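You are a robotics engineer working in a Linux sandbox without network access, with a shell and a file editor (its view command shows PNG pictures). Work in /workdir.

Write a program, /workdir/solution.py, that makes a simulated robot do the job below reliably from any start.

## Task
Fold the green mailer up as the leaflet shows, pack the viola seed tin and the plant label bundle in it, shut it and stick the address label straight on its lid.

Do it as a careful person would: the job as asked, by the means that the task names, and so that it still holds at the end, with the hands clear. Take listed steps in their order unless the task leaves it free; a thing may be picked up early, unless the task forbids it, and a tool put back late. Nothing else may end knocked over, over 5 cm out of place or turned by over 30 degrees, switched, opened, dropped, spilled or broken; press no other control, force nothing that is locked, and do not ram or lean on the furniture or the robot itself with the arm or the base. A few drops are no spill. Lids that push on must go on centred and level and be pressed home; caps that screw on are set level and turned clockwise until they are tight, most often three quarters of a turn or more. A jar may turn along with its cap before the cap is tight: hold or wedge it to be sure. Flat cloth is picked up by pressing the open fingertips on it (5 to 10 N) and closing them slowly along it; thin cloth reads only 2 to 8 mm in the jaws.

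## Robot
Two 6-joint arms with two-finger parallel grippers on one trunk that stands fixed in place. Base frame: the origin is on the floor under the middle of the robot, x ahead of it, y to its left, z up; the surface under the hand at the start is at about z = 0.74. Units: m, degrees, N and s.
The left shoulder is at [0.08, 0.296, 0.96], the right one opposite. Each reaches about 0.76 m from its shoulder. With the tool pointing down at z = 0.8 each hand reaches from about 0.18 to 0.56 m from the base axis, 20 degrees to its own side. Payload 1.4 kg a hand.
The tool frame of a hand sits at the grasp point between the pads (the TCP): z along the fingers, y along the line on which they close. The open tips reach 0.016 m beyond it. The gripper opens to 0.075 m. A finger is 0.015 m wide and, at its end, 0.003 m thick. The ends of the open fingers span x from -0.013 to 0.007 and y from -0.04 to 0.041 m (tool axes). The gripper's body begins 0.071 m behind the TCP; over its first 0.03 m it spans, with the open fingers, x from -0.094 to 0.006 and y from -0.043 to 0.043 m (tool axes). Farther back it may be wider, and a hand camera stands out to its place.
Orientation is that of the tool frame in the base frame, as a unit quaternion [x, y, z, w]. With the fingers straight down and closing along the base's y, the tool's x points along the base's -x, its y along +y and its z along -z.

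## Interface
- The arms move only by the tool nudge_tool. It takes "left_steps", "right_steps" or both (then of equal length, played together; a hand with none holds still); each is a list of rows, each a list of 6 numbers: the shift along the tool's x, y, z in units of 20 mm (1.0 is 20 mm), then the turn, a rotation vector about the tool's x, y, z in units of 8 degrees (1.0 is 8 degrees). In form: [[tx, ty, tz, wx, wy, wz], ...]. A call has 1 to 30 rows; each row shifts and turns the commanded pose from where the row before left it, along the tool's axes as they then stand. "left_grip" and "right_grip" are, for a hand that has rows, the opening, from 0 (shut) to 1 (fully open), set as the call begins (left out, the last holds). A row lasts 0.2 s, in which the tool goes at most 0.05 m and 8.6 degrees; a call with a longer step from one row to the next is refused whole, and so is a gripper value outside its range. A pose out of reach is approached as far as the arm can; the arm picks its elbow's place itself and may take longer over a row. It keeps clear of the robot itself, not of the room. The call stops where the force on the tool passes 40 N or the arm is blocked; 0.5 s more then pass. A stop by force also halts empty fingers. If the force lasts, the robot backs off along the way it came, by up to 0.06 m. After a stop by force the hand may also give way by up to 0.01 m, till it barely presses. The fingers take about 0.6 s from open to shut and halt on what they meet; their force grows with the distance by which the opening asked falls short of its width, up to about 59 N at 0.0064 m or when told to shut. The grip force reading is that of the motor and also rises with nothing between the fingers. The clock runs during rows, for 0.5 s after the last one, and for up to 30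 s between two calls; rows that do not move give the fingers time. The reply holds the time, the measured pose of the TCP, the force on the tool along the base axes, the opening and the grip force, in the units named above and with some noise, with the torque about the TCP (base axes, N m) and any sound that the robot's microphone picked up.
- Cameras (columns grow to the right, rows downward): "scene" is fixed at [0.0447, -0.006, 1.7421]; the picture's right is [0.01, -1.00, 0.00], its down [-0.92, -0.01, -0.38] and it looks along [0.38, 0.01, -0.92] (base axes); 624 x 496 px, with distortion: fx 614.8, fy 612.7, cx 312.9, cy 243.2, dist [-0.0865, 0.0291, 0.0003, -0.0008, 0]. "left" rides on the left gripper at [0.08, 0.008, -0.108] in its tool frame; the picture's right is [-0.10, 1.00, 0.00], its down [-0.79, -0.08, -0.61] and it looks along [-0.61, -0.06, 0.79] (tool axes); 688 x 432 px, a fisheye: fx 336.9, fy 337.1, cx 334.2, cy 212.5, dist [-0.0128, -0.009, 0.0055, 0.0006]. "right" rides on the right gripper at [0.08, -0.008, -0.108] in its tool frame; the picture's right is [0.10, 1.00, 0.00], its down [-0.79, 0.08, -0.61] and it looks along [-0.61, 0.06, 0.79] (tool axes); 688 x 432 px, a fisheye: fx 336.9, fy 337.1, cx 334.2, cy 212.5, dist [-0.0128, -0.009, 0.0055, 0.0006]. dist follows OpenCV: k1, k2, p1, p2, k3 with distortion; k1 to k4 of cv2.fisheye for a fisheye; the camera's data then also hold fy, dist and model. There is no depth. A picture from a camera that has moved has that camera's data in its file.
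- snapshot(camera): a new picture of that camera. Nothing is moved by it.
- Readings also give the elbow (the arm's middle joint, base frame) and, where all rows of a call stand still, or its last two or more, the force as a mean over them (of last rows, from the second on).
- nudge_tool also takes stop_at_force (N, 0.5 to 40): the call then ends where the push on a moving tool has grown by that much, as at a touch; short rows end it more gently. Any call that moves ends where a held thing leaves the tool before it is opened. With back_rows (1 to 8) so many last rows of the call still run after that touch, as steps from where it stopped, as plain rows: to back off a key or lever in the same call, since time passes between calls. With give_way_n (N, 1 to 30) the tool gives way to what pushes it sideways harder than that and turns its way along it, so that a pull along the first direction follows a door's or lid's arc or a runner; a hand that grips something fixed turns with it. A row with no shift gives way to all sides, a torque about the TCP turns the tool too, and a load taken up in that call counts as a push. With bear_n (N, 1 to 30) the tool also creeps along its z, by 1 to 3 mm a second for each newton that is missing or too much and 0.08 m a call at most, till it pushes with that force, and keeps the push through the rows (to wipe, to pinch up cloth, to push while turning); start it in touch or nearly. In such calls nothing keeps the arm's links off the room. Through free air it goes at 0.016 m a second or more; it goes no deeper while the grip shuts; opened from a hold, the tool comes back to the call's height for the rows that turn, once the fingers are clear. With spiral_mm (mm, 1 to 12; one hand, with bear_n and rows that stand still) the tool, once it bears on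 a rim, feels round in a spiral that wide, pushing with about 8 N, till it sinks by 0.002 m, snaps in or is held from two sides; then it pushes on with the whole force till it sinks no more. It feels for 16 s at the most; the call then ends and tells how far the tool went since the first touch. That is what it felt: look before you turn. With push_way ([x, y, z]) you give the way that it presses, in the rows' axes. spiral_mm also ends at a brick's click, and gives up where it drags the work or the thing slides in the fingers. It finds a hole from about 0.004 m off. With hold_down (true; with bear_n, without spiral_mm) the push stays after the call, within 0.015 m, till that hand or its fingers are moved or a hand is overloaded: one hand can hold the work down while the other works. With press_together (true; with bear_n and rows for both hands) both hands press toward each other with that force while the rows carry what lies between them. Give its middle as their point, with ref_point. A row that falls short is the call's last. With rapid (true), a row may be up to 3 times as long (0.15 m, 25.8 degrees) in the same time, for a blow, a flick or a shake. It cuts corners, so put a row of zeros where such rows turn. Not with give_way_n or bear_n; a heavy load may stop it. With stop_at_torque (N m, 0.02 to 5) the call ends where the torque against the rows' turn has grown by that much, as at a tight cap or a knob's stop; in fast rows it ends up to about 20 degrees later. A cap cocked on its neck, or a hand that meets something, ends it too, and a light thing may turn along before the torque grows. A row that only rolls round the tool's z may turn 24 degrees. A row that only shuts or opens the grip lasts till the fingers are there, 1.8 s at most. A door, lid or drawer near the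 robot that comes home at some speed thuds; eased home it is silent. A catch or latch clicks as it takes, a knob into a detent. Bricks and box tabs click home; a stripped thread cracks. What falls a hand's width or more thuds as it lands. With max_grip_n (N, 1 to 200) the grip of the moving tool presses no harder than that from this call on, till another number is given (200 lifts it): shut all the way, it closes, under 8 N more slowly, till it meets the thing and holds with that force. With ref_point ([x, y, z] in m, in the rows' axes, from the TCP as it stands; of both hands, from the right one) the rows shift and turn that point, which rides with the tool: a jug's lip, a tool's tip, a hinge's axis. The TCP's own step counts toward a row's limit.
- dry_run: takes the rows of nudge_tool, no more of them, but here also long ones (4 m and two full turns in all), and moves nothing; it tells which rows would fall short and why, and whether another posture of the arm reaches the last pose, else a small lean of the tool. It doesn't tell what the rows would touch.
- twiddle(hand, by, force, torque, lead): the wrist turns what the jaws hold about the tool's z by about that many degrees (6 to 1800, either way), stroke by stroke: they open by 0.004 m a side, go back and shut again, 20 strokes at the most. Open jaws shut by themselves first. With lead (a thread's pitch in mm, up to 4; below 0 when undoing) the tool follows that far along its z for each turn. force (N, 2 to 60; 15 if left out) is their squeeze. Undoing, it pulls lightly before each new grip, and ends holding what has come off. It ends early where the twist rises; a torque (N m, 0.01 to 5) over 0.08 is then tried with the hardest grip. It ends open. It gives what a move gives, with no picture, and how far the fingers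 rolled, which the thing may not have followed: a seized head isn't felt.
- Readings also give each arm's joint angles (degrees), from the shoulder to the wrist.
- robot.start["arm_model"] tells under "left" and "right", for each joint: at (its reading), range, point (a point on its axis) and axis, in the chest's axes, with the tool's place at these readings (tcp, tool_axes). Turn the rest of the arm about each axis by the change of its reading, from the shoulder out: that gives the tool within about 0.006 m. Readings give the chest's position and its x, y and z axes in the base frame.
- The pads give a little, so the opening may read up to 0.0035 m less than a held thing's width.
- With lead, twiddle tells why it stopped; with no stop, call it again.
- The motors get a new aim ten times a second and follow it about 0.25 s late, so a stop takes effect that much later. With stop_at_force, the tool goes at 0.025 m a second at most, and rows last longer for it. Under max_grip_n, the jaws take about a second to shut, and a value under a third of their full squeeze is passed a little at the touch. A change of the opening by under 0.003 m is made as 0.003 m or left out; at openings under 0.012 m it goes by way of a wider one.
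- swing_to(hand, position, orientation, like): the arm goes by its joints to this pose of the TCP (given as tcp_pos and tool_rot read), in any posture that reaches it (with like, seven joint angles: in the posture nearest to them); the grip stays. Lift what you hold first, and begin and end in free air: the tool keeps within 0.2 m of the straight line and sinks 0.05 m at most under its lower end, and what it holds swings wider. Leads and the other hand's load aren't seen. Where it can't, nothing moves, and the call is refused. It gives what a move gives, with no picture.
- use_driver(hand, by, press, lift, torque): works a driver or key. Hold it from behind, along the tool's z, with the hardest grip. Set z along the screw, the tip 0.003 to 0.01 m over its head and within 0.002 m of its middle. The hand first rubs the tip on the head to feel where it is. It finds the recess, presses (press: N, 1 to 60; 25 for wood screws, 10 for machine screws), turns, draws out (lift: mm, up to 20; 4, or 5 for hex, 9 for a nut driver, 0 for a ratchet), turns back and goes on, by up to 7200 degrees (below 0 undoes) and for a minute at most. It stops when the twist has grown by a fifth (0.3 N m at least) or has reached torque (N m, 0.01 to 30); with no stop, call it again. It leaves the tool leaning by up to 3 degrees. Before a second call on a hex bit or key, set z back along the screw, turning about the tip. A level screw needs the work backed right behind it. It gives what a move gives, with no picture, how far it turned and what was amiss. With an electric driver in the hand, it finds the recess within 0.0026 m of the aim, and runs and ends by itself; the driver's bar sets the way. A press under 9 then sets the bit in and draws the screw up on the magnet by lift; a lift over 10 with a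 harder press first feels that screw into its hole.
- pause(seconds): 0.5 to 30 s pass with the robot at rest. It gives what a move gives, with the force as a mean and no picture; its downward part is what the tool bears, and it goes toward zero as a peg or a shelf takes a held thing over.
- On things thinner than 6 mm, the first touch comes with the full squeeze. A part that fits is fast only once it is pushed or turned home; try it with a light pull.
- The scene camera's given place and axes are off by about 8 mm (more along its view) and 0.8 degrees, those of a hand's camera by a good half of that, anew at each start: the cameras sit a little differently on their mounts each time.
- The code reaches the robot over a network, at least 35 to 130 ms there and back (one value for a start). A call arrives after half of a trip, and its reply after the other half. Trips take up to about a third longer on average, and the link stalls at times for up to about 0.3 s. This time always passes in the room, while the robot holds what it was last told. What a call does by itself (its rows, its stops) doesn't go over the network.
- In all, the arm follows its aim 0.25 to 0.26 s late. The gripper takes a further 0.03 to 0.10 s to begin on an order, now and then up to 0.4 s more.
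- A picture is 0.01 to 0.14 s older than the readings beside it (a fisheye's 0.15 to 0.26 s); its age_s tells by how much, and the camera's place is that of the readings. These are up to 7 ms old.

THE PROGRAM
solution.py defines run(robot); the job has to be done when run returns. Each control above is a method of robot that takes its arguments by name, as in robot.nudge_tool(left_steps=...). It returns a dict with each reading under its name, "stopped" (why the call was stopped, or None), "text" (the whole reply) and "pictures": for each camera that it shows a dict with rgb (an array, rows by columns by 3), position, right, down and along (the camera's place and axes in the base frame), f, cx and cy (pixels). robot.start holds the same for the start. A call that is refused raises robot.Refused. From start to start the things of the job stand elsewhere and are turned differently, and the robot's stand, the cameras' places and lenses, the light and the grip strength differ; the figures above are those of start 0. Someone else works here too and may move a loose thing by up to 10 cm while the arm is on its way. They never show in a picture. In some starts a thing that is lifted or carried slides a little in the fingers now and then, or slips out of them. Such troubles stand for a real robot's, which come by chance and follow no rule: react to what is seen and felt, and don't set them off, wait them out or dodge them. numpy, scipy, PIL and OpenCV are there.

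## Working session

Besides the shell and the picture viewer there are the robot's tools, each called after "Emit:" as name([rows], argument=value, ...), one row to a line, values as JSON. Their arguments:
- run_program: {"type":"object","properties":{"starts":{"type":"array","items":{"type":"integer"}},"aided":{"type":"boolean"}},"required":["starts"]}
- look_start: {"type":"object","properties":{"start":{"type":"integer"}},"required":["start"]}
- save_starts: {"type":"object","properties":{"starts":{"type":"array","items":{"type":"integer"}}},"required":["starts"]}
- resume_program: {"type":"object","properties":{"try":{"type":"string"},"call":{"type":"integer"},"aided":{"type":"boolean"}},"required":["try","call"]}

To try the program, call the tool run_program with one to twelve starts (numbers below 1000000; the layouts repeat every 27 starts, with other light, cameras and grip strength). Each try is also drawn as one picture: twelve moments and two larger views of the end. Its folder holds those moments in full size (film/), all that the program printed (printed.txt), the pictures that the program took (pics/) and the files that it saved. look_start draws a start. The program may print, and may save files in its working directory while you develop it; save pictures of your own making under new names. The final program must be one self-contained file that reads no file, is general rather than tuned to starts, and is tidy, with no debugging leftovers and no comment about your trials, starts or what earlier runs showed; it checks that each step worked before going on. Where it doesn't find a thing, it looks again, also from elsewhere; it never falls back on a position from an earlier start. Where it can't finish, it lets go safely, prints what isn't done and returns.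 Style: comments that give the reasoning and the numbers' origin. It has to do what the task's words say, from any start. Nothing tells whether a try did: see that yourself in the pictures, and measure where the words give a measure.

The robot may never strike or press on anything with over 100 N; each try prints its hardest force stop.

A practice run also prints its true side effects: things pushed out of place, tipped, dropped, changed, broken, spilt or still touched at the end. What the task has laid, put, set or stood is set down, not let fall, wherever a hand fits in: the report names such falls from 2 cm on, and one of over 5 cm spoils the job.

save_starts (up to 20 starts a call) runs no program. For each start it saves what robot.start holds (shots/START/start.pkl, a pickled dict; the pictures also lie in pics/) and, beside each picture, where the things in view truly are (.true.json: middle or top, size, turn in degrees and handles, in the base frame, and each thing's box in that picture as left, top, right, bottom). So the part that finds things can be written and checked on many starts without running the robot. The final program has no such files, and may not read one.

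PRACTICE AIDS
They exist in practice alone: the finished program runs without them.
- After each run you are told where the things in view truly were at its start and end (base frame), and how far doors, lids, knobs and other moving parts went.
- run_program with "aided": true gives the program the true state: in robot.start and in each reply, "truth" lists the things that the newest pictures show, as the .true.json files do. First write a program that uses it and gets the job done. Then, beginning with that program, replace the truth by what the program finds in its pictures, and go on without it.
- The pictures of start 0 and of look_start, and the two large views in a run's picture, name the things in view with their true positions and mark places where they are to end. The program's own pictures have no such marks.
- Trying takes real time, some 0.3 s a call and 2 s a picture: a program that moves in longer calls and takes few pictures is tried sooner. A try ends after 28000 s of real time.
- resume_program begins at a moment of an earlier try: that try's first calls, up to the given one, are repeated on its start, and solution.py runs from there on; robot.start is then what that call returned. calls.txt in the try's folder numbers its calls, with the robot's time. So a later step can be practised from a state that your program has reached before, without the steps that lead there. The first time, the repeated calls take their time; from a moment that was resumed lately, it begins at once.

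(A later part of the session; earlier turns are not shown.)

```bash
cd /workdir && cat src/9_label.py && sed -n 150,175p runs/153_start458/log.txt | cut -c1-200
```

```text
# ---------------------------------------------------------------------------- the label

LABEL_PLACE = vec(-1, 19, 61)  # on the shut lid as the leaflet shows it, in the right hand's mirrored frame
LOOSE_LABEL = LABEL._replace(height=0)  # off its feeder
LABEL_END = vec(-LABEL.length / 2, 0, LABEL.height)  # the end that hangs over the feeder
# Ways to hold it: turned between the pads, and with the hand rolled over, which brings the wrist to
# its end over the lid and so costs more. lean is the hand's at the lid: turned by 30 degrees, it
# has to be steeper, or the fingers' thick side rests on the lid's edge.
Hold = namedtuple('Hold', 'twist flip lean cost')
HOLDS = (Hold(0, 0, 62, 0), Hold(15, 0, 62, 1.5), Hold(-15, 0, 62, 3), Hold(30, 0, 50, 4.5),
         Hold(-15, 180, 62, 8), Hold(0, 180, 62, 10))
# From that end: above it, before it, on it, and three points of the way up.
PEEL = [LABEL_END + vec(u, 0, z) for u, z in ((-20, 60), (-10, 4), (15, 2), (12, 15), (7, 40), (0, 90))]


def on_label(lean, hold):
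    """The right hand's jaws, one above the other, for a label that lies along u."""
    return leaning(lean, 0, -90) @ about(Y, hold.twist) @ about(Z, hold.flip)


class Labeller(Packer):
    """The address label, from its feeder onto the lid."""

    def __init__(self, robot):
        super().__init__(robot)
        self.hold = HOLDS[0]

    def cost_of(self, hold):
        """What a hold lacks at the feeder, in degrees from the joints' ends and mm from the trunk.
        A wall stands at the table's right end, so the arm had better not stick out far either."""
        arm = self.right
        postures = [arm.joints_at(To(point, on_label(42, hold)), self.room.places[LABEL]) for point in PEEL]
        room = min(arm.chest_room(chest_guards(*arm.told_pose(q))) for q in postures)
        out = max((radii - centres[:, 1]).max() for centres, radii in map(arm.balls, postures))
        return hold.cost + max(0, 10 - leeway(np.array(postures)).min()) + max(0, 10 - room) + max(0, out - 555) / 3

    def peel(self):
        """Pinch the end that hangs over the feeder and lift the label off from that end."""
        arm, turn, (above, before, on, *way_up) = self.right, on_label(42, self.hold), PEEL

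        def approach(frame):
            self.check(self.cost_of(self.hold) < min(map(self.cost_of, HOLDS)) + 10, 'the feeder was moved')
            self.go(arm, To(above, turn), frame=frame, gap=34, stride=35, still=AT_REST)

        frame = self.hover(LABEL, approach)
        self.go(arm, To(before, turn), frame=frame, stride=10)
        # The feeder's edge is only 8 mm beyond the fingertips. Jaws that catch it try again less deep;
        # those that slide off it are stopped as if they had lost something, but do have the label.
        for back in (0, 5, 9):
            self.go(arm, To(on - back * turn[:, 2]), frame=frame, gap=34, stride=10, still=2)
            with suppress(Trouble):
                self.pinch(arm, 20, between=(-1, 2))
            if arm.gap < 2:
                break
        self.check(arm.gap < 2, 'the jaws caught the feeder')
        self.grip = Grip(LABEL, frame, on, turn, 42)
        # Under a limit the jaws may halt on the paper's own spring, so they now get their full squeeze.
        self.go(arm, To(rows=2), *map(To, way_up), frame=frame, stride=10, gap=0, still=1)

    def sight_in_jaws(self, middle, slope):
        """From the scene camera, and once more with the left arm out of its way if that is unclear."""
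        for _ in range(2):
            picture = self.picture('scene')
            seen = self.sight_at(LOOSE_LABEL, [picture], middle, 25, about(Y, slope))
            self.mark(f'score {seen.score:.2f} {seen.shift} {seen.yaw:.1f}')
            if seen.score > 0.7 and abs(seen.yaw) < 25:
                return seen
            if self.notice(LABEL, [picture], 130):
                self.grip = None
                raise Trouble('the label stayed on its feeder')
            self.park(self.left)
        return None

    def lay(self, hold):
        """The far end touches first; the rest is lowered about it, so that it cannot land askew."""
        arm, free, aside = self.right, LABEL.length / 2 - PEEL[2][0], 0  # free is the length beyond the fingertips

        def held(slope, off=-1):
            return To(LABEL_PLACE + vec(LABEL.length / 2, aside, off) - free * about(Y, slope) @ X,
                      on_label(np.interp(slope, (18, 37), (hold.lean, 58)), hold))

        self.go(arm, To(vec(0, 150, 175), on_label(50, hold)), stride=25, still=AT_REST // 2)
        self.look()
        self.go(arm, held(37, 45), held(37, 12), stride=25, still=1)
        middle = MIRROR @ held(37, 12).point + (free - LABEL.length / 2) * about(Y, 37) @ X
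        if seen := self.sight_in_jaws(middle, 37):  # it may have slid or swivelled between the pads
            hold = hold._replace(twist=hold.twist + seen.yaw)
            aside = seen.shift[1] - (free - LABEL.length / 2) * np.sin(np.radians(seen.yaw))
            free += 0.8 * seen.shift[0]
            self.go(arm, held(37, 12), still=1)
        self.go(arm, held(37), stride=4, still=1)
        self.mark('touch')
        self.go(arm, *map(held, (28, 18, 10, 4)), stride=4, still=1)
        self.mark('down')

    def let_go_of_label(self):
        """The glue holds on to the lower finger. So the left hand sticks the far end down, against
        swivelling, and then pins the middle."""
        far, middle = (MIRROR @ LABEL_PLACE + vec(u, 4, 0) for u in (31, 12))
        self.go(self.left, To(vec(20, 120, 160), leaning(-5, -30, -90)), To(far + 40 * Z), To(far + 8 * Z), gap=0)
        self.go(self.left, To(far, rows=3), To(push=-8 * Z, rows=3), To(rows=2), To(far + 14 * Z, push=0, rows=3),
                To(middle + 14 * Z), To(middle, rows=4), To(push=-8 * Z, rows=3))
        self.mark('pinned')
        start = self.aimed_at(self.right) + 6 * leaning(self.hold.lean, 0, -90)[:, 1]
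        self.go(self.right, To(start, rows=2), gap=12, still=2)
        self.grip, self.loose = None, []
        self.go(self.right, To(start - 35 * X), stride=4)
        self.mark('out')
        self.go(self.right, To(start + vec(-40, 20, 40)))
        self.unpin(self.left, READY)
        self.go(self.right, READY)

    def rub_label(self):
        arm = self.right
        for u, v in ((15, 18), (15, -18), (33, 0), (-10, 0), (-33, 0), (-33, -20), (-33, 20)):
            point = LABEL_PLACE + vec(u, v, 0)
            self.go(arm, To(point + 18 * Z, leaning(12, -10)), To(point, rows=4), To(push=-5 * Z, rows=2), To(rows=1),
                    To(point + 18 * Z, push=0, rows=2), gap=0)
        self.ready(arm)

    def stick(self):
        if LABEL in self.loose:
            self.lay(self.hold)
            self.let_go_of_label()
        self.rub_label()

    def inspect(self):
        """The label has to show on the lid, wholly within it and straight, and the lid has to be shut."""
        self.confirm(self.right, lid=SHUT)
        seen = self.sight_at(LOOSE_LABEL, self.pictures, MIRROR @ LABEL_PLACE, 40)
        self.mark(f'score {seen.score:.2f} {seen.shift} {seen.yaw:.1f}')
        if seen.score < 0.6:
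            self.loose.append(LABEL)
            raise Trouble('the label does not show on the lid')
        # The lid is 104 mm deep, which leaves the label 10 mm at either end.
        if abs(seen.yaw) > 5 or abs(seen.shift[0]) > 10:
            print(f'Not well done: the label is {abs(seen.yaw):.0f} degrees askew and {norm(seen.shift):.0f} mm off its place.')

    def label(self):
        if LABEL in self.loose and not self.carrier():
            self.notice(LABEL, self.pictures, 130)
            self.hold = min(HOLDS, key=self.cost_of)
            self.mark(f'hold {HOLDS.index(self.hold)}')
            self.place_for(Labeller.stick, {(): 0})
            self.peel()
        self.stick()
        self.inspect()


   plan -> [380.  45.   4.]
563   pinched rwt=93 | d [-1. -4.] 0 L[-23  90  40][ 1  0 -1]g8.8
571 LOOK [383  47   4] fw=92 rwt=90 POSE [1.8 4.  0. ]
574   press rwt=93 l=7 tf=121 | d [-1. -4.] 0 L[ 33   8 146][ -8   4 -15]g40.0
576   43 l=25 fw=89 tf=117 bw=91 | d [-2. -4.] 0 L[ -3   7 126][11  2  3]g40.4
  ! 577 stopped in row 3 (left hand): the held thing left the tool; the commanded pose is now the measured one
579   fork riw=87 l=37 tf=131 | d [-6. -4.] 1 L[-13   6 117][4 2 4]g26.8
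581   60 l=57 tf=126 | d [-6. -5.] 0 L[-29   7  97][-4  2  0]g26.4
583   in l=77 tf=121 | d [-2. -5.] 1 L[-36   6  71][-5  1 -4]g26.8
585   half l=82 tf=96 | d [-2. -5.] 1 L[-41   6  66][-4  2 -8]g34.0
587   upright  | d [-5. -5.] 2 L[-51   8  72][-5  4 -9]g52.0
589   pressed l=91 tf=88 | d [-6. -5.] 2 L[-53   6  61][-5  2 -6]g51.6
594 LOOK [380  45   6] tf=109 rwt=90 riw=90 POSE [ 2.5  4.2 -0. ] ERR tf=109(88)
== s14 stick on the label call 594 clock 1196.0 MB 474
595   hold 0 rwt=93 riw=87 tf=88 | d [-3. -4.] 0 L[ -8 171 131][-1 -2 -2]g52.0
602   pinched  | d [-3. -4.] 0 L[ -8 172 131][-2 -1 -2]g52.0 R[-47 286  86][ 7 -1  9]g0.4
607 LOOK [380  45   6] l=87 rwt=90 riw=90 POSE [ 3.   3.3 -0. ]
610   score 0.79 [ 6.5 -2.5 -0. ] -0.6 rwt=93 riw=87 l=91 | d [-3. -3.] 0 L[ -9 173 131][-2 -1 -2]g52.0 R[-14  18 114][ 1 -1 -1]g0.4
613   touch  | d [-3. -3.] 0 L[ -9 173 131][-2 -1 -2]g52.0 R[-19  17 105][0 0 0]g0.4
615   down  | d [-4. -4.] 0 L[ -9 173 131][-2 -1 -2]g52.0 R[-34  18  67][0 1 2]g0.4
618   pinned  | d [-5. -4.] 0 L[  8 -16  64][-3 -1  3]g0.0 R[-34  18  67][0 1 2]g0.4
621   out  | d [-5. -4.] 0 L[  8 -16  64][-3 -1  3]g0.0 R[-65  17  71][0 0 1]g12.4
635 LOOK [379  43   6] rwt=90 riw=90 POSE [2.9 3.5 0.1] ex 0.76
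636   score 0.82 [ 0. -2.  0.] 0.0 rwt=93 riw=87 | d [-3. -3.] 0 
```

View /workdir/v/a.png

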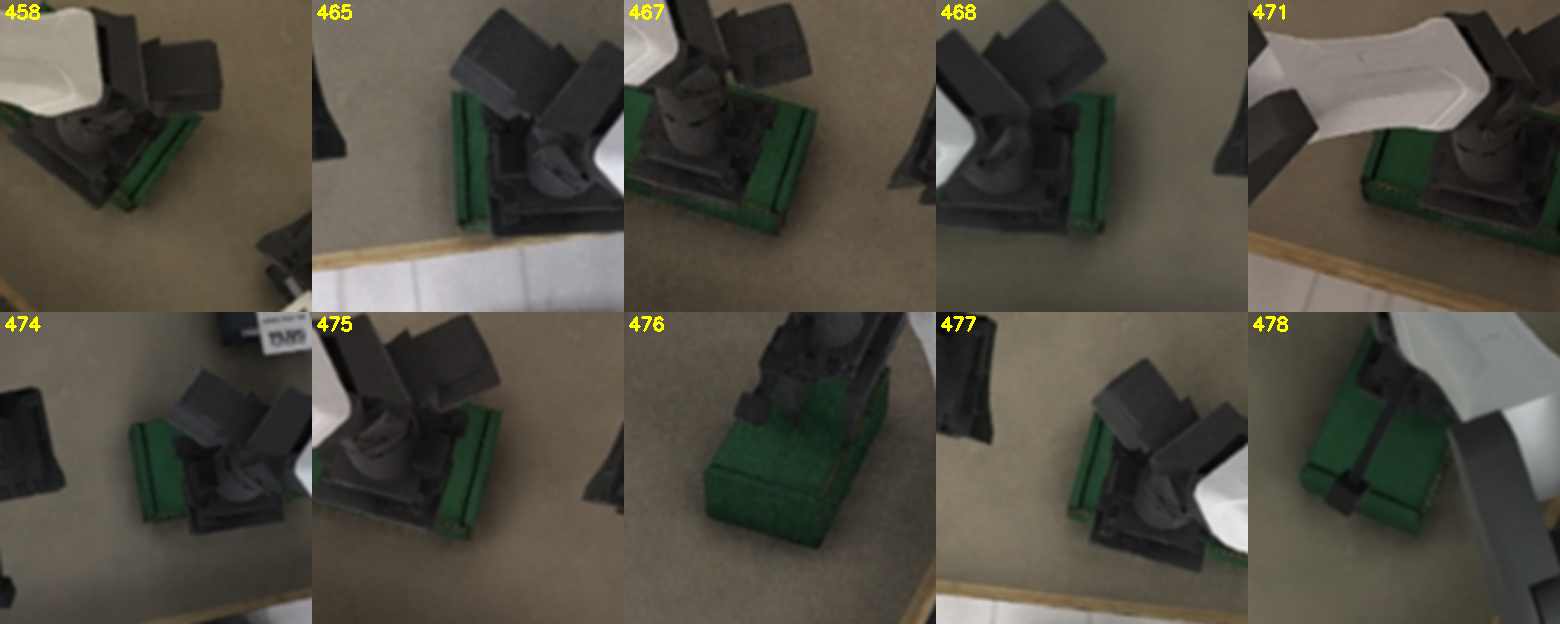

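```bash
cd /workdir && cat src/6_survey.py src/8_pack.py | cut -c1-140 | head -c 29000
```

```text
# ---------------------------------------------------------------------------- the rest of the table

# patches are the rectangles that one sees from above, outermost first, with their colours. sure
# is the correlation that a clear view of the thing passes and nothing else on the table reaches.
Thing = namedtuple('Thing', 'name length width height sure patches')
TIN = Thing('viola seed tin', 85, 55, 17, 0.66, (
    (105, 75, (0.75, 0.75, 0.78)), (86, 56, (0.65, 0.55, 1.15)), (77, 47, (1.8, 1.85, 1.95)), (66, 24, (1.45, 1.45, 1.65))))
BUNDLE = Thing('plant label bundle', 120, 22, 16, 0.7, (
    (140, 46, (0.85, 0.85, 0.85)), (112, 23, (1.6, 1.5, 1.28)), (43, 23, (1.3, 1.05, 0.6))))
LABEL = Thing('address label', 85, 60, 75, 0.8, ((105, 100, (0.4, 0.45, 0.55)), (85, 60, (1.5, 1.6, 1.8))))
# Brightness, then two colour differences. These count for more, since shadows leave them alone.
OPPONENTS = np.array([[1, 1, 1], [5, 0, -5], [4, -8, 4]], np.float32).T

Sighting = namedtuple('Sighting', 'score frame shift yaw')  # the last two on the plane that was searched


def ticks(span, step):
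    count = int(span / step / 2)
    return step * np.arange(-count, count + 1)


def template(thing, step, white):
    along, across = (ticks(side, step) for side in thing.patches[0][:2])
    image = np.zeros((len(along), len(across), 3)) + thing.patches[0][2]
    for length, width, colour in thing.patches[1:]:
        cover = np.outer(*(np.clip((side / 2 - abs(t)) / step + 0.5, 0, 1) for side, t in ((length, along), (width, across))))
        image += cover[..., None] * (colour - image)
    return np.minimum(image, white).astype(np.float32) @ OPPONENTS


def locate(thing, picture, plane, reach):
    """What looks most like the thing, lying on that plane within reach of its origin. By
    correlation from coarse to fine."""
    colours, (origin, axes), yaw = picture.colours() @ OPPONENTS, plane, 0
    centre = origin + thing.height * axes[:, 2]
    for step, reach, turns in ((3, reach, ticks(180, 8)), (1, 6, ticks(12, 2)), (0.5, 2, ticks(3, 0.3))):
        model, found = template(thing, step, 255 / picture.table_colour), []
        along, across = (ticks(side + 2 * reach, step) for side in thing.patches[0][:2])
        flat = grid(along, across, [0]).reshape(len(along), len(across), 3)
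        for turn in yaw + turns:
            points = centre + flat @ (axes @ about(Z, turn)).T
            view = cv2.remap(colours, picture.pixels(points).astype(np.float32), None, cv2.INTER_LINEAR)
            scores = np.nan_to_num(cv2.matchTemplate(view, model, cv2.TM_CCOEFF_NORMED))
            row, column = np.unravel_index(scores.argmax(), scores.shape)
            found.append((scores.max(), turn, points[row + len(model) // 2, column + model.shape[1] // 2]))
        score, yaw, centre = max(found, key=lambda f: f[0])
    centre, yaw = centre - thing.height * axes[:, 2], (yaw + 90) % 180 - 90
    return Sighting(score, (centre, axes @ about(Z, yaw)), (centre - origin) @ axes, yaw)


class Room:
    """A map of the table: its edge, and what stands on it in three classes of height."""

    STEP = 5
    CELLS = np.stack(np.meshgrid(np.arange(110, 820, STEP), np.arange(-620, 620, STEP), TABLE_Z, indexing='ij'), -1)[:, :, 0]

    def __init__(self, pictures):
        """The pictures show the flat blank, which counts as bare table."""
        self.times_bare = sum(self.shown(picture, picture.table | picture.mailer) for picture in pictures)
        bare = ndimage.binary_opening(sum(self.shown(picture, picture.table) for picture in pictures) >= 2, iterations=4)
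        hull = cv2.convexHull(cv2.findNonZero(bare.astype(np.uint8)))
        self.top = cv2.fillConvexPoly(np.zeros(bare.shape, np.uint8), hull, 1) > 0
        self.outside = self.distances(self.top)
        self.places, self.obstacles = {}, {}

    def shown(self, picture, mask):
        """The cells that show within a mask, slivers aside."""
        return picture.lookup(cv2.morphologyEx(mask.astype(np.uint8), cv2.MORPH_OPEN, np.ones((7, 7))), self.CELLS).astype(int)

    def distances(self, inside):
        """From that region to each cell; negative within."""
        if not inside.any():
            return np.full(inside.shape, 1000.0)
        return self.STEP * (ndimage.distance_transform_edt(~inside) - ndimage.distance_transform_edt(inside) - 0.5 + inside)

    def under(self, thing, length, width, shift=0):
        if thing not in self.places:
            return np.zeros_like(self.top)
        origin, axes = self.places[thing]
        return (abs((self.CELLS - origin) @ axes - shift * X)[..., :2] < (length / 2, width / 2)).all(-1)

    def update(self, pictures):
        self.times_bare += sum(self.shown(picture, picture.table) for picture in pictures)
        covered = ndimage.binary_opening((self.times_bare < 2) & (self.outside < -10), iterations=2)
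        # The feeder stands behind and under the label, which sticks to whatever brushes it.
        feeder = self.distances(self.under(LABEL, 130, 122, 37) | self.under(LABEL, LABEL.length + 16, LABEL.width + 16))
        low = covered | self.under(TIN, TIN.length, TIN.width) | self.under(BUNDLE, BUNDLE.length, BUNDLE.width)
        # The table shows again behind what lies flat, but not behind a standing leaflet.
        tall = ndimage.binary_propagation(self.CELLS[..., 0] > 780, mask=covered & (feeder > 35)) & covered
        self.obstacles = {25: self.distances(low), LABEL.height: feeder, 400: self.distances(tall)}

    def lookup(self, field, points):
        cells = np.rint((points[..., :2] - self.CELLS[0, 0, :2]) / self.STEP).astype(int)
        return field[np.clip(cells[..., 0], 0, len(field) - 1), np.clip(cells[..., 1], 0, field.shape[1] - 1)]

    def clearance(self, points, credit=0):
        """From each point to the nearest obstacle. All but the low ones may be credited with more."""
        fields = self.lookup(np.stack(list(self.obstacles.values()), -1), points)
        heights = np.array(list(self.obstacles))
        return (np.maximum(fields, points[..., 2:] - TABLE_Z - heights + credit) + credit * (heights > 25)).min(-1)


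class Surveyor(Watcher):
    """Knows where the loose things lie."""

    def __init__(self, robot):
        super().__init__(robot)
        self.room, self.pictures = None, []
        self.loose = [TIN, BUNDLE, LABEL]

    def hand_for(self, thing):
        return self.right if thing is LABEL else self.left

    def notice(self, thing, pictures, reach=None):
        """Note where the thing is, from the first picture that shows it: within reach of where it
        was, or else anywhere on its hand's side of the table."""
        centre = self.room.places[thing][0] if reach else self.hand_for(thing).mirror @ vec(430, 270, 0)
        for picture in pictures:
            if picture.arm in (None, self.hand_for(thing)):
                sighting = locate(thing, picture, flat_frame(*centre[:2], 0), reach or 330)
                if sighting.score > thing.sure:
                    self.room.places[thing] = sighting.frame
                    return True
        return False

    def sight_at(self, thing, pictures, point, reach, turn=np.eye(3)):
        """The best sighting on a plane that is given in the mailer's frame."""
        origin, axes = self.mailer.frame
        return max((locate(thing, picture, (origin + axes @ point, axes @ turn), reach) for picture in pictures),
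                   key=lambda sighting: sighting.score)

    def search(self, thing):
        """Look from one place after another, high enough to pass over the open lid's wings."""
        arm = self.hand_for(thing)
        for x, y in ((260, 340), (420, 330), (500, 420), (330, 480), (480, 270), (260, 200)):
            self.go(arm, To(vec(x, y, 200), leaning(25 * (x > 400), 0)), frame=flat_frame(0, 0, 0), gap=OPEN, stride=35,
                    still=AT_REST)
            if self.notice(thing, [self.picture(arm.name), self.picture('scene')]):
                return
        raise Trouble(f'the {thing.name} was not found')

    def survey(self):
        pictures = self.calibrate()
        self.room, self.pictures = Room(pictures), pictures[-1:]
        for thing in self.loose:
            if not self.notice(thing, sorted(pictures[::-1], key=lambda picture: picture.fisheye)[:10]):
                self.search(thing)
                self.park(self.hand_for(thing))
        self.room.update(self.pictures)

    def hover(self, thing, approach):
        """Bring the hand over the thing and look again just before touching it: it may have been moved."""
        arm = self.hand_for(thing)
        for _ in range(4):
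            approach(self.room.places[thing])
            self.wait(2)  # at full stretch the hand's picture settles later than the motors' readings
            picture = self.picture(arm.name)
            seen = locate(thing, picture, self.room.places[thing], 140)
            # The fingers may hide a part of it, so a lower score will do where it is expected.
            if seen.score > thing.sure - 0.2 and norm(seen.shift) < 15 and abs(seen.yaw) < 10:
                self.room.places[thing] = seen.frame
                return seen.frame
            if not self.notice(thing, [picture], 140):
                self.search(thing)
        raise Trouble(f'the {thing.name} could not be made out from close by')


# ---------------------------------------------------------------------------- packing and shutting

# The fingers thicken to 15 mm at the rim's height and the upright lid leaves the wrist little
# room. So the tin goes to the back with the hand leaning away from the lid, and the bundle before it.
BERTHS = {TIN: (vec(15, -10, 0), 14), BUNDLE: (vec(-25, -5, 0), -3)}
# The hand's lean along the thing. Quite upright, it could only just reach over the tray.
PITCH_COSTS = {10: 0, 20: 10, 35: 25, 0: 25}
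GRIP_HEIGHT = 7  # of the fingertips above the thing's underside
IN_THE_JAWS = 0.45  # with the fingers beside it, a thing only correlates by about 0.65
LANE = 265  # the v at which a hand, turned any way, passes the lid's wing
SHUT = 83  # the pictures put a shut lid at 85 to 89 degrees, and one that has sprung up under 80

Grip = namedtuple('Grip', 'thing frame point turn pitch')


def on_lid(lid, turn, force=0, off=0):
    return To(spot('lid', TUCK_U - 29, 10, -off, back=90, lid=lid), turn, -force * Z)


class Packer(Folder):
    """From the finished tray to the shut box."""

    def __init__(self, robot):
        super().__init__(robot)
        self.grip = None
        self.sweeps = {arm.name: 0 for arm in self.arms}  # of each wing
        self.catches = 0  # how often a wing has caught on its side wall

    def grip_for(self, thing, frame):
        """A grip across a thing that is in reach and clear of the mailer."""
        arm, card = self.left, self.mailer.dots()
        options = []
        for pitch, roll, flip in grid(list(PITCH_COSTS), (0, -12, 12, -24, 24), (0, 180)):
            turn = about(Z, flip) @ about(X, roll) @ leaning(pitch, 0)
            q = arm.joints_at(To(GRIP_HEIGHT * Z, turn), frame)
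            centres, radii = arm.balls(q)
            room = (np.minimum(norm(centres[:, None] - card).min(1), self.room.clearance(centres)) - radii).min()
            room = min(room, arm.chest_room(chest_guards(*arm.told_pose(q))))
            spare = min(leeway(q).min(), leeway(arm.joints_at(To(-85 * turn[:, 2], turn), frame)).min() + 8)
            cost = PITCH_COSTS[pitch] + 1.2 * abs(roll) + 5 * max(0, 14 - spare) + 3 * max(0, 15 - room) - spare / 10
            options.append((cost, Grip(thing, frame, GRIP_HEIGHT * Z, turn, pitch)))
        return min(options, key=lambda option: option[0])[1]

    def by_the_lane(self, end, turn, height):
        """A way for the left hand round the lid's wing; it turns while it is well clear."""
        start = self.at(self.left)
        if norm((end - start)[:2]) < 40 and norm(rotvec_of(self.mailer.frame[1] @ turn @ self.left.aim[1].T)) < 0.5:
            return []
        return [To(vec(start[0], max(start[1], LANE), height)), To(vec(end[0], max(end[1], LANE), height), turn)]

    def carrier(self):
        """The hand that has a thing in it. The pads give a little, so the opening reads up to 3.5 mm short."""
        if self.grip and (self.grip.thing is LABEL or abs(self.left.gap + 1 - self.grip.thing.width) < 4):
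            return self.hand_for(self.grip.thing)
        return None

    def put_back(self):
        """Set down what is in the hand where it was taken from."""
        arm, grip = self.carrier(), self.grip
        self.go(arm, To(grip.point + 100 * Z, grip.turn), To(grip.point + 15 * Z), To(grip.point, rows=4), frame=grip.frame)
        self.go(arm, To(rows=3), To(grip.point - 70 * grip.turn[:, 2]), frame=grip.frame, gap=min(OPEN, arm.gap + 20))
        self.grip = None

    def pick(self, thing):
        arm, gap, grips = self.left, min(OPEN, thing.width + 22), []

        def approach(frame):
            grips.append(self.grip_for(thing, frame))
            origin, axes = self.mailer.frame
            turn = axes.T @ frame[1] @ grips[-1].turn
            above = (frame[0] - origin) @ axes + GRIP_HEIGHT * Z - 90 * turn[:, 2]
            self.go(arm, *self.by_the_lane(above, turn, 105), To(above, turn), gap=gap, stride=35, still=AT_REST)

        frame = self.hover(thing, approach)
        grip = grips[-1]._replace(frame=frame)
        # With a sideways lean, one open finger hangs lower than the other.
        low = max(GRIP_HEIGHT, 2 + gap / 2 * abs(grip.turn[2, 1]))
        self.go(arm, To(low * Z - 25 * grip.turn[:, 2], grip.turn), To(low * Z, rows=4), frame=frame, still=1)
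        self.go(arm, To(GRIP_HEIGHT * Z, rows=3), frame=frame, gap=0, squeeze=25, still=4)
        seen = locate(thing, self.picture(arm.name), frame, 60)
        self.mark(f'gripped score {seen.score:.2f} {seen.shift} {seen.yaw:.0f}')
        self.check(seen.score > IN_THE_JAWS and abs(seen.shift[0]) < 12, f'the {thing.name} is not in the middle of the jaws')
        self.grip = grip
        self.check(self.carrier(), f'the jaws missed the {thing.name}')

    def stow(self, thing, pitch):
        """It is carried just high enough to pass over what lies about, and lifted beside the tray."""
        arm, (berth, lean) = self.left, BERTHS[thing]
        turn = about(Y, -lean) @ leaning(0, -pitch, -90)
        # The lower edge of the tilted thing meets the floor first.
        seat = berth + (THICKNESS + GRIP_HEIGHT + thing.width / 2 * abs(np.sin(np.radians(lean)))) * Z
        # From above, that edge clears the 64 mm walls by 20 mm, of which the arm's sag may take 10.
        above, beside = seat + 86 * about(Y, -lean) @ Z, vec(-10, 195, 44)
        start = self.at(arm)
        if start[1] > 110 or start[0] > 60:
            self.go(arm, To(vec(*start[:2], max(start[2], 44))), *self.by_the_lane(beside, turn, 44), To(beside, turn), stride=25)
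            self.check(self.carrier(), f'the {thing.name} slipped from the jaws')
            self.go(arm, To(vec(*beside[:2], above[2])), still=AT_REST // 2)
            self.look()
        self.go(arm, To(above, turn), stride=25, still=AT_REST // 2)
        seen = self.sight_at(thing, [self.picture(arm.name)], self.at(arm) - GRIP_HEIGHT * Z, 40, about(Y, -lean))
        self.mark(f'above score {seen.score:.2f} {seen.shift} {seen.yaw:.0f}')
        slid = seen.shift[1] * Y * (seen.score > IN_THE_JAWS)
        self.go(arm, To(above - slid), To(0.17 * above + 0.83 * seat - slid), To(seat - slid - 1 * Z, rows=4), stride=10, still=1)
        self.mark('seated')
        self.check(self.carrier(), f'the {thing.name} slipped from the jaws')
        self.check(self.at(arm)[2] < seat[2] + 19, f'the {thing.name} did not go down into the tray')
        self.go(arm, gap=thing.width + 5.5, still=3)
        if thing is TIN:  # a little higher the rear finger is above it, and the front one can push it home
            self.go(arm, To(seat - slid + 6 * Z, rows=2), still=1)
            self.go(arm, To(vec(0, berth[1], 13), rows=4), tip=finger(-21), gap=42, still=1)
            self.mark('pushed')
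            self.go(arm, To(vec(-7, berth[1], 16), rows=3), tip=finger(-21), gap=thing.width + 5.5 if self.carrier() else None)
        self.grip = None
        self.go(arm, To(above), stride=12, still=1)

    def in_tray(self, thing, pictures):
        seen = self.sight_at(thing, pictures, THICKNESS * Z, 45)
        self.mark(f'score {seen.score:.2f} {seen.shift}')
        return seen

    def leave_tray(self, arm):
        self.go(arm, To(vec(-20, 150, 110)))
        self.ready(arm)
        self.look()

    def push_tin_home(self, arm):
        """Against the back wall its middle is at u = 24; short of 18 it lies in the bundle's berth."""
        for _ in range(2):
            score, _, (u, v, _), _ = self.in_tray(TIN, self.pictures)
            if score < 0.6 or u > 18:
                return
            start, turn = vec(max(u - 38, -34), np.clip(v, -25, 25), 12), leaning(0, -10, -90)
            end = vec(-4, *start[1:])
            self.go(arm, To(vec(-20, 150, 110), turn), To(start + 80 * Z), gap=0, stride=25)
            self.go(arm, To(start), To(end, about(Y, -12) @ turn, rows=5), stride=10, still=1)
            self.mark('pushed')
            self.go(arm, To(end - 6 * X), To(end + vec(-20, 0, 85)), stride=12)
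            self.leave_tray(arm)

    def pack(self, thing):
        """One that has slipped from the jaws may have landed in the tray."""
        arm = self.left
        if self.carrier() or self.in_tray(thing, self.pictures).score < thing.sure:
            if not self.carrier():
                pitch = min(10, self.grip_for(thing, self.room.places[thing]).pitch)
                self.place_for(Packer.stow, {(thing, pitch): 0}, reaching_in=True)
                self.pick(thing)
            self.stow(thing, self.grip.pitch)
            from_above = self.picture(arm.name)
            self.leave_tray(arm)
            self.check(self.in_tray(thing, [from_above]).score > 0.5, f'the {thing.name} does not show in the tray')
        if thing is TIN:
            self.push_tin_home(arm)
        self.loose.remove(thing)
        del self.room.places[thing]

    def fold_tuck(self, arm, farthest=145):
        """Pinched from the side and rolled over its crease; a push would only shut the lid."""
        self.hold_side(self.other(arm))
        now, approach = self.angles(arm), unit(vec(0.02, 1, 0.25))

        def on_tuck(angle, away=0):
            angles = dict(back=now['back'], lid=now['lid'], tuck=angle)
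            point, turn = jaws_on('tuck', TUCK_U + 33, 55, approach, -1, **angles)
            # Beyond a right angle, a push on the flap no longer bends the lid.
            return To(point + away * approach, turn, np.interp(angle, (85, 115), (0, 7)) * facing('tuck', **angles))

        halfway = To(vec(20, 180, 230), pointing(-unit(vec(0, 1, 1.2)), -X))
        # The wrist's roll ends short of an unfolded flap, so the jaws begin 20 degrees on.
        first = max(20, now['tuck'])
        self.go(arm, halfway, on_tuck(now['tuck'], 60)._replace(turn=on_tuck(first).turn), gap=44, stride=30)
        self.go(arm, To(on_tuck(now['tuck']).point), stride=12, still=1)
        self.pinch(arm, 40, on_tuck(first)._replace(rows=4), between=(1, 10))  # held askew, it reads thicker
        self.expect(arm, lid=4, tuck=70)
        self.go(arm, *[on_tuck(a) for a in np.linspace(first, farthest, 14)[1:]], still=1)
        self.hold_still(arm, 15)
        self.go(arm, *[on_tuck(a) for a in np.linspace(farthest, 0.58 * farthest, 7)[1:]])
        self.go(arm, To(rows=2), on_tuck(0.58 * farthest, 60), gap=26)
        self.go(arm, halfway._replace(point=vec(0, 200, 190)), READY, stride=30)
        self.leave_side(self.other(arm))
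        self.confirm(arm, tuck=52)

    def start_wing(self, arm):
        """Its heel clears the side wall by 1 mm, and not at all once a push has bent the lid forward.
        So the first part of the turn is made in the jaws, with the lid held back."""
        def turned(wing, lid):
            angles = dict(back=90, lid=lid, wing=wing)
            return To(*jaws_on('wing', 170, 104, folded('wing', angles)[1] @ vec(0.65, 0.75, 0), **angles))

        self.grip_wing(arm, 40)
        self.expect(arm, wing=35, lid=0)
        self.go(arm, *[turned(a, -9) for a in (0, 15, 30, 45, 60)], turned(66, 0), stride=6, still=1)
        self.hold_still(arm, 8)
        self.go(arm, turned(40, 5), stride=6)
        self.let_go(arm, 30, 60)
        self.ready(arm)
        self.confirm(arm, wing=10)

    def fold_wing(self, arm):
        """It should come to rest at a right angle: under 85 degrees its edge lands on the side wall,
        and beyond 100 it is in the tuck flap's way. So each further sweep goes just a little farther,
        unless the last one left it so low that the finger must have missed."""
        farthest = 151 + 6 * np.clip(self.sweeps[arm.name] - (self.angles(arm)['wing'] < 75), 0, 2)
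        self.hold_side(self.other(arm))
        if self.angles(arm)['wing'] < 30:
            self.start_wing(arm)
        now = self.angles(arm)

        def behind(angle, share=1.0, off=4):
            # The lid gives some degrees under the push.
            angles = dict(back=now['back'], lid=now['lid'] + 4 * share * np.cos(np.radians(angle)), wing=angle)
            return To(spot('wing', 166, WING_V + 40, -off, **angles), leaning(np.interp(angle, (0, 150), (-5, 38)), -50),
                      4 * share * facing('wing', **angles))

        # The finger is 20 mm wide at its end, and the lid's lean is only known to 5 degrees.
        start, clear = behind(10, 0, 26), behind(80, 0, 20).point
        self.go(arm, To(vec(10, 200, 150), start.turn), To(start.point + vec(3, 45, 30)), start, gap=0, still=1)
        self.expect(arm, wing=92)
        self.go(arm, *[behind(a) for a in np.linspace(25, farthest, 13)], still=1)
        self.mark('wing')
        self.wait(15)
        self.sweeps = {**self.sweeps, arm.name: self.sweeps[arm.name] + 1}
        self.go(arm, *[behind(a, (a - 85) / (farthest - 85)) for a in np.linspace(farthest, 85, 5)], To(clear, push=0),
                To(clear + vec(-10, 70, 30)), READY)
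        self.leave_side(self.other(arm))
        self.confirm(arm, wing=87 if self.sweeps[arm.name] < 2 else 82)

    def tuck_in(self, arm):
        """The flap only clears the front wall when bent beyond 106 degrees. One fingertip presses on
        it and so brings the lid down; the other then comes on the lid, and the fork holds the corner bent."""
        now = self.angles(arm)

        def on_tuck(lid, tuck, lean, force=0, off=0, rows=2):
            return To(spot('tuck', TUCK_U + 25, 10, -off, back=now['back'], lid=max(lid, now['lid']), tuck=tuck),
                      leaning(lean, -10, -90), -force * Z, rows)

        def front(gap):
            return vec(3, -gap / 2 - 1, 16)

        def rear(gap):
            return vec(3, gap / 2, 16)

        lid, tuck = now['lid'], now['tuck']
        self.go(arm, To(vec(0, 170, 220), leaning(6, -10, -90)), on_tuck(lid, tuck, 6, 0, 35, None), on_tuck(lid, tuck, 6, 0, 8),
                tip=front(40), gap=40, stride=30)
        self.go(arm, on_tuck(lid, tuck, 6), on_tuck(lid, max(tuck, 88), 6, 3), on_tuck(lid + 2, 100, 6, 6),
                on_tuck(lid + 7, 108, 6, 8.5), tip=front(40), still=1)
        self.mark('press')
        self.go(arm, *[on_tuck(max(a, lid + 10), *rest) for a, *rest in ((20, 108, 6, 7), (32, 103, 6, 5), (43, 100, 8, 4))],
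                tip=front(40), still=1)
        self.mark('43')
        self.go(arm, on_tuck(48, 120, 17, 3.5, rows=3), tip=front(28), gap=28, still=2)
        self.mark('fork')
        self.go(arm, on_tuck(60, 120, 26, 3, rows=3), tip=front(28), still=1)
        self.mark('60')
        # A free lid keeps the hand up by 5 to 14 mm. To force one that is held up would crush the
        # flap's crease, whose spring is all that keeps the lid shut.
        if self.at(arm)[2] > self.aimed_at(arm)[2] + 17 and self.catches < 2:
            self.catches += 1
            raise Trouble('a wing caught on its side wall')
        for gap in (28, 22, 16):  # a flap that has landed on the wall's top keeps the hand up, and is bent more
            self.go(arm, on_tuck(74, 118, 34, 3, rows=3), tip=front(28), gap=gap, still=1)
            self.mark('in')
            if inside := self.at(arm)[2] < self.aimed_at(arm)[2] + 11:
                break
        self.check(inside, 'the tuck flap did not clear the front wall')
        # Let go now, the lid would spring up again. So the rear finger stays on it while the hand
        # turns upright, which lifts the front finger out. Once that is above the wall the jaws
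        # open wide, or else the corner may stay wedged in them.
        self.go(arm, on_lid(78, leaning(34, -10, -90), 3)._replace(rows=2), on_lid(79, leaning(17, -10, -90), 5),
                tip=rear(34), gap=34, still=1)
        self.mark('half')
        self.go(arm, on_lid(79, leaning(8, -10, -90), 5)._replace(rows=2), on_lid(79, leaning(-4, -10, -90), 5),
                tip=rear(52), gap=52, still=1)
        self.mark('upright')
        self.press_home(arm, leaning(-4, -10, -90), rear(52))

    def press_home(self, arm, turn, tip):
        """The flap's friction on the front wall then keeps the lid shut."""
        self.expect(arm, lid=91, tuck=88)
        self.go(arm, on_lid(90, turn, 5)._replace(rows=5), on_lid(90, turn, 10)._replace(rows=3), tip=tip, still=1)
        self.mark('pressed')
        self.wait(15)
        self.go(arm, on_lid(90, turn), on_lid(90, turn, off=60), READY, tip=tip)
        self.confirm(arm, lid=SHUT)

    def press_lid(self, arm):
        lid, turn = self.angles(arm)['lid'] + self.angles(arm)['back'] - 90, leaning(8, -5)
        self.go(arm, on_lid(lid, turn, off=50), on_lid(lid, turn, off=8), gap=0)
        self.press_home(arm, turn, TIP)

    def shut(self, arm):
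        if self.angles(arm)['lid'] < 64:
            widest = min(self.arms, key=lambda hand: self.angles(hand)['wing'])
            if self.angles(widest)['wing'] < 85 + 3 * self.catches:
                self.fold_wing(widest)
            self.tuck_in(arm)
        else:
            self.press_lid(arm)
        self.lock(arm, wing=90, wing_r=90, tuck=88)
```

```bash
cd /workdir && tail -c 2600 src/8_pack.py; echo ------; grep -nE "open\(|pickle|import |truth|mark|debug|TODO|print\(" solution.py; cat pk.py
```

```text
elf.go(arm, on_tuck(60, 120, 26, 3, rows=3), tip=front(28), still=1)
        self.mark('60')
        # A free lid keeps the hand up by 5 to 14 mm. To force one that is held up would crush the
        # flap's crease, whose spring is all that keeps the lid shut.
        if self.at(arm)[2] > self.aimed_at(arm)[2] + 17 and self.catches < 2:
            self.catches += 1
            raise Trouble('a wing caught on its side wall')
        for gap in (28, 22, 16):  # a flap that has landed on the wall's top keeps the hand up, and is bent more
            self.go(arm, on_tuck(74, 118, 34, 3, rows=3), tip=front(28), gap=gap, still=1)
            self.mark('in')
            if inside := self.at(arm)[2] < self.aimed_at(arm)[2] + 11:
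                break
        self.check(inside, 'the tuck flap did not clear the front wall')
        # Let go now, the lid would spring up again. So the rear finger stays on it while the hand
        # turns upright, which lifts the front finger out. Once that is above the wall the jaws
        # open wide, or else the corner may stay wedged in them.
        self.go(arm, on_lid(78, leaning(34, -10, -90), 3)._replace(rows=2), on_lid(79, leaning(17, -10, -90), 5),
                tip=rear(34), gap=34, still=1)
        self.mark('half')
        self.go(arm, on_lid(79, leaning(8, -10, -90), 5)._replace(rows=2), on_lid(79, leaning(-4, -10, -90), 5),
                tip=rear(52), gap=52, still=1)
        self.mark('upright')
        self.press_home(arm, leaning(-4, -10, -90), rear(52))

    def press_home(self, arm, turn, tip):
        """The flap's friction on the front wall then keeps the lid shut."""
        self.expect(arm, lid=91, tuck=88)
        self.go(arm, on_lid(90, turn, 5)._replace(rows=5), on_lid(90, turn, 10)._replace(rows=3), tip=tip, still=1)
        self.mark('pressed')
        self.wait(15)
        self.go(arm, on_lid(90, turn), on_lid(90, turn, off=60), READY, tip=tip)
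        self.confirm(arm, lid=SHUT)

    def press_lid(self, arm):
        lid, turn = self.angles(arm)['lid'] + self.angles(arm)['back'] - 90, leaning(8, -5)
        self.go(arm, on_lid(lid, turn, off=50), on_lid(lid, turn, off=8), gap=0)
        self.press_home(arm, turn, TIP)

    def shut(self, arm):
        if self.angles(arm)['lid'] < 64:
            widest = min(self.arms, key=lambda hand: self.angles(hand)['wing'])
            if self.angles(widest)['wing'] < 85 + 3 * self.catches:
                self.fold_wing(widest)
            self.tuck_in(arm)
        else:
            self.press_lid(arm)
        self.lock(arm, wing=90, wing_r=90, tuck=88)


------
9:import re
10:from collections import namedtuple
11:from contextlib import suppress
12:from copy import copy
14:import cv2
15:import numpy as np
16:from scipy import ndimage
17:from scipy.optimize import least_squares
18:from scipy.spatial import KDTree
19:from scipy.spatial.transform import Rotation
2084:            print(f'Not well done: the label is {abs(seen.yaw):.0f} degrees askew and {norm(seen.shift):.0f} mm off its place.')
2272:                print(f'While backing off: {trouble}.')
2303:                print(f'While trying to {title}: {trouble}.')
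2334:            print('The mailer is folded, packed, shut and labelled.')
2336:            print(f'Giving up: {trouble}. Not done:', ', '.join(title for title, *_ in self.steps() if title not in self.done))
"pk.py run: the packed tray of each start (the left hand's picture after the last thing went in), and the end"
import sys,glob,os,json
from dev import *
ims=[]
for d in sorted(glob.glob(f'/workdir/runs/{sys.argv[1]}_*')):
    C=[l.split() for l in open(d+'/calls.txt')];C=[(int(c[0]),float(c[1]),c[3]) for c in C if len(c)>3]
    P=[c[0] for a,c in zip(C,C[1:]) if c[2]=='pause' and c[1]-a[1]>14]
    fs=sorted(glob.glob(d+'/pics/*.png'),key=lambda f:int(os.path.basename(f).split('_')[0]));S=[c[0] for c in C if c[2]=='snapshot'];fs=fs[-len(S):]
    f=[f for f,n in zip(fs,S) if n<P[-1] and f.endswith('scene.png')][-1]
    j=json.load(open(f[:-3]+'json'));im=cv2.imread(f)[...,::-1]
    g=(im[...,1].astype(int)*2-im[...,0]*1.3-im[...,2]*1.1>12).astype(np.uint8);n,l,st,c=cv2.connectedComponentsWithStats(cv2.morphologyEx(g,cv2.MORPH_OPEN,np.ones((5,5))))
    x,y=c[1+st[1:,4].argmax()].astype(int);t=cv2.getRectSubPix(np.ascontiguousarray(im),(130,130),(float(x),float(y)))
    t=cv2.resize(t,None,fx=2.4,fy=2.4,interpolation=cv2.INTER_CUBIC);cv2.putText(t,d.split('start')[1],(4,18),0,0.6,(255,255,0),2);ims.append(t)
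save(tile(ims,5))
```

```bash
cd /workdir && cmp solution.py old/solution_2242.py && head -8 solution.py
```

```text
"""Fold the green mailer, pack it, shut it and label it.

Lengths are in mm, forces in N and angles in degrees; only joint angles are in radians.

The mailer's frame has its origin under the middle of the floor panel, u toward the lid,
v to the left and z up. Every motion is written once, for the left hand in that frame, and
is mirrored in v for the right hand.
"""
```

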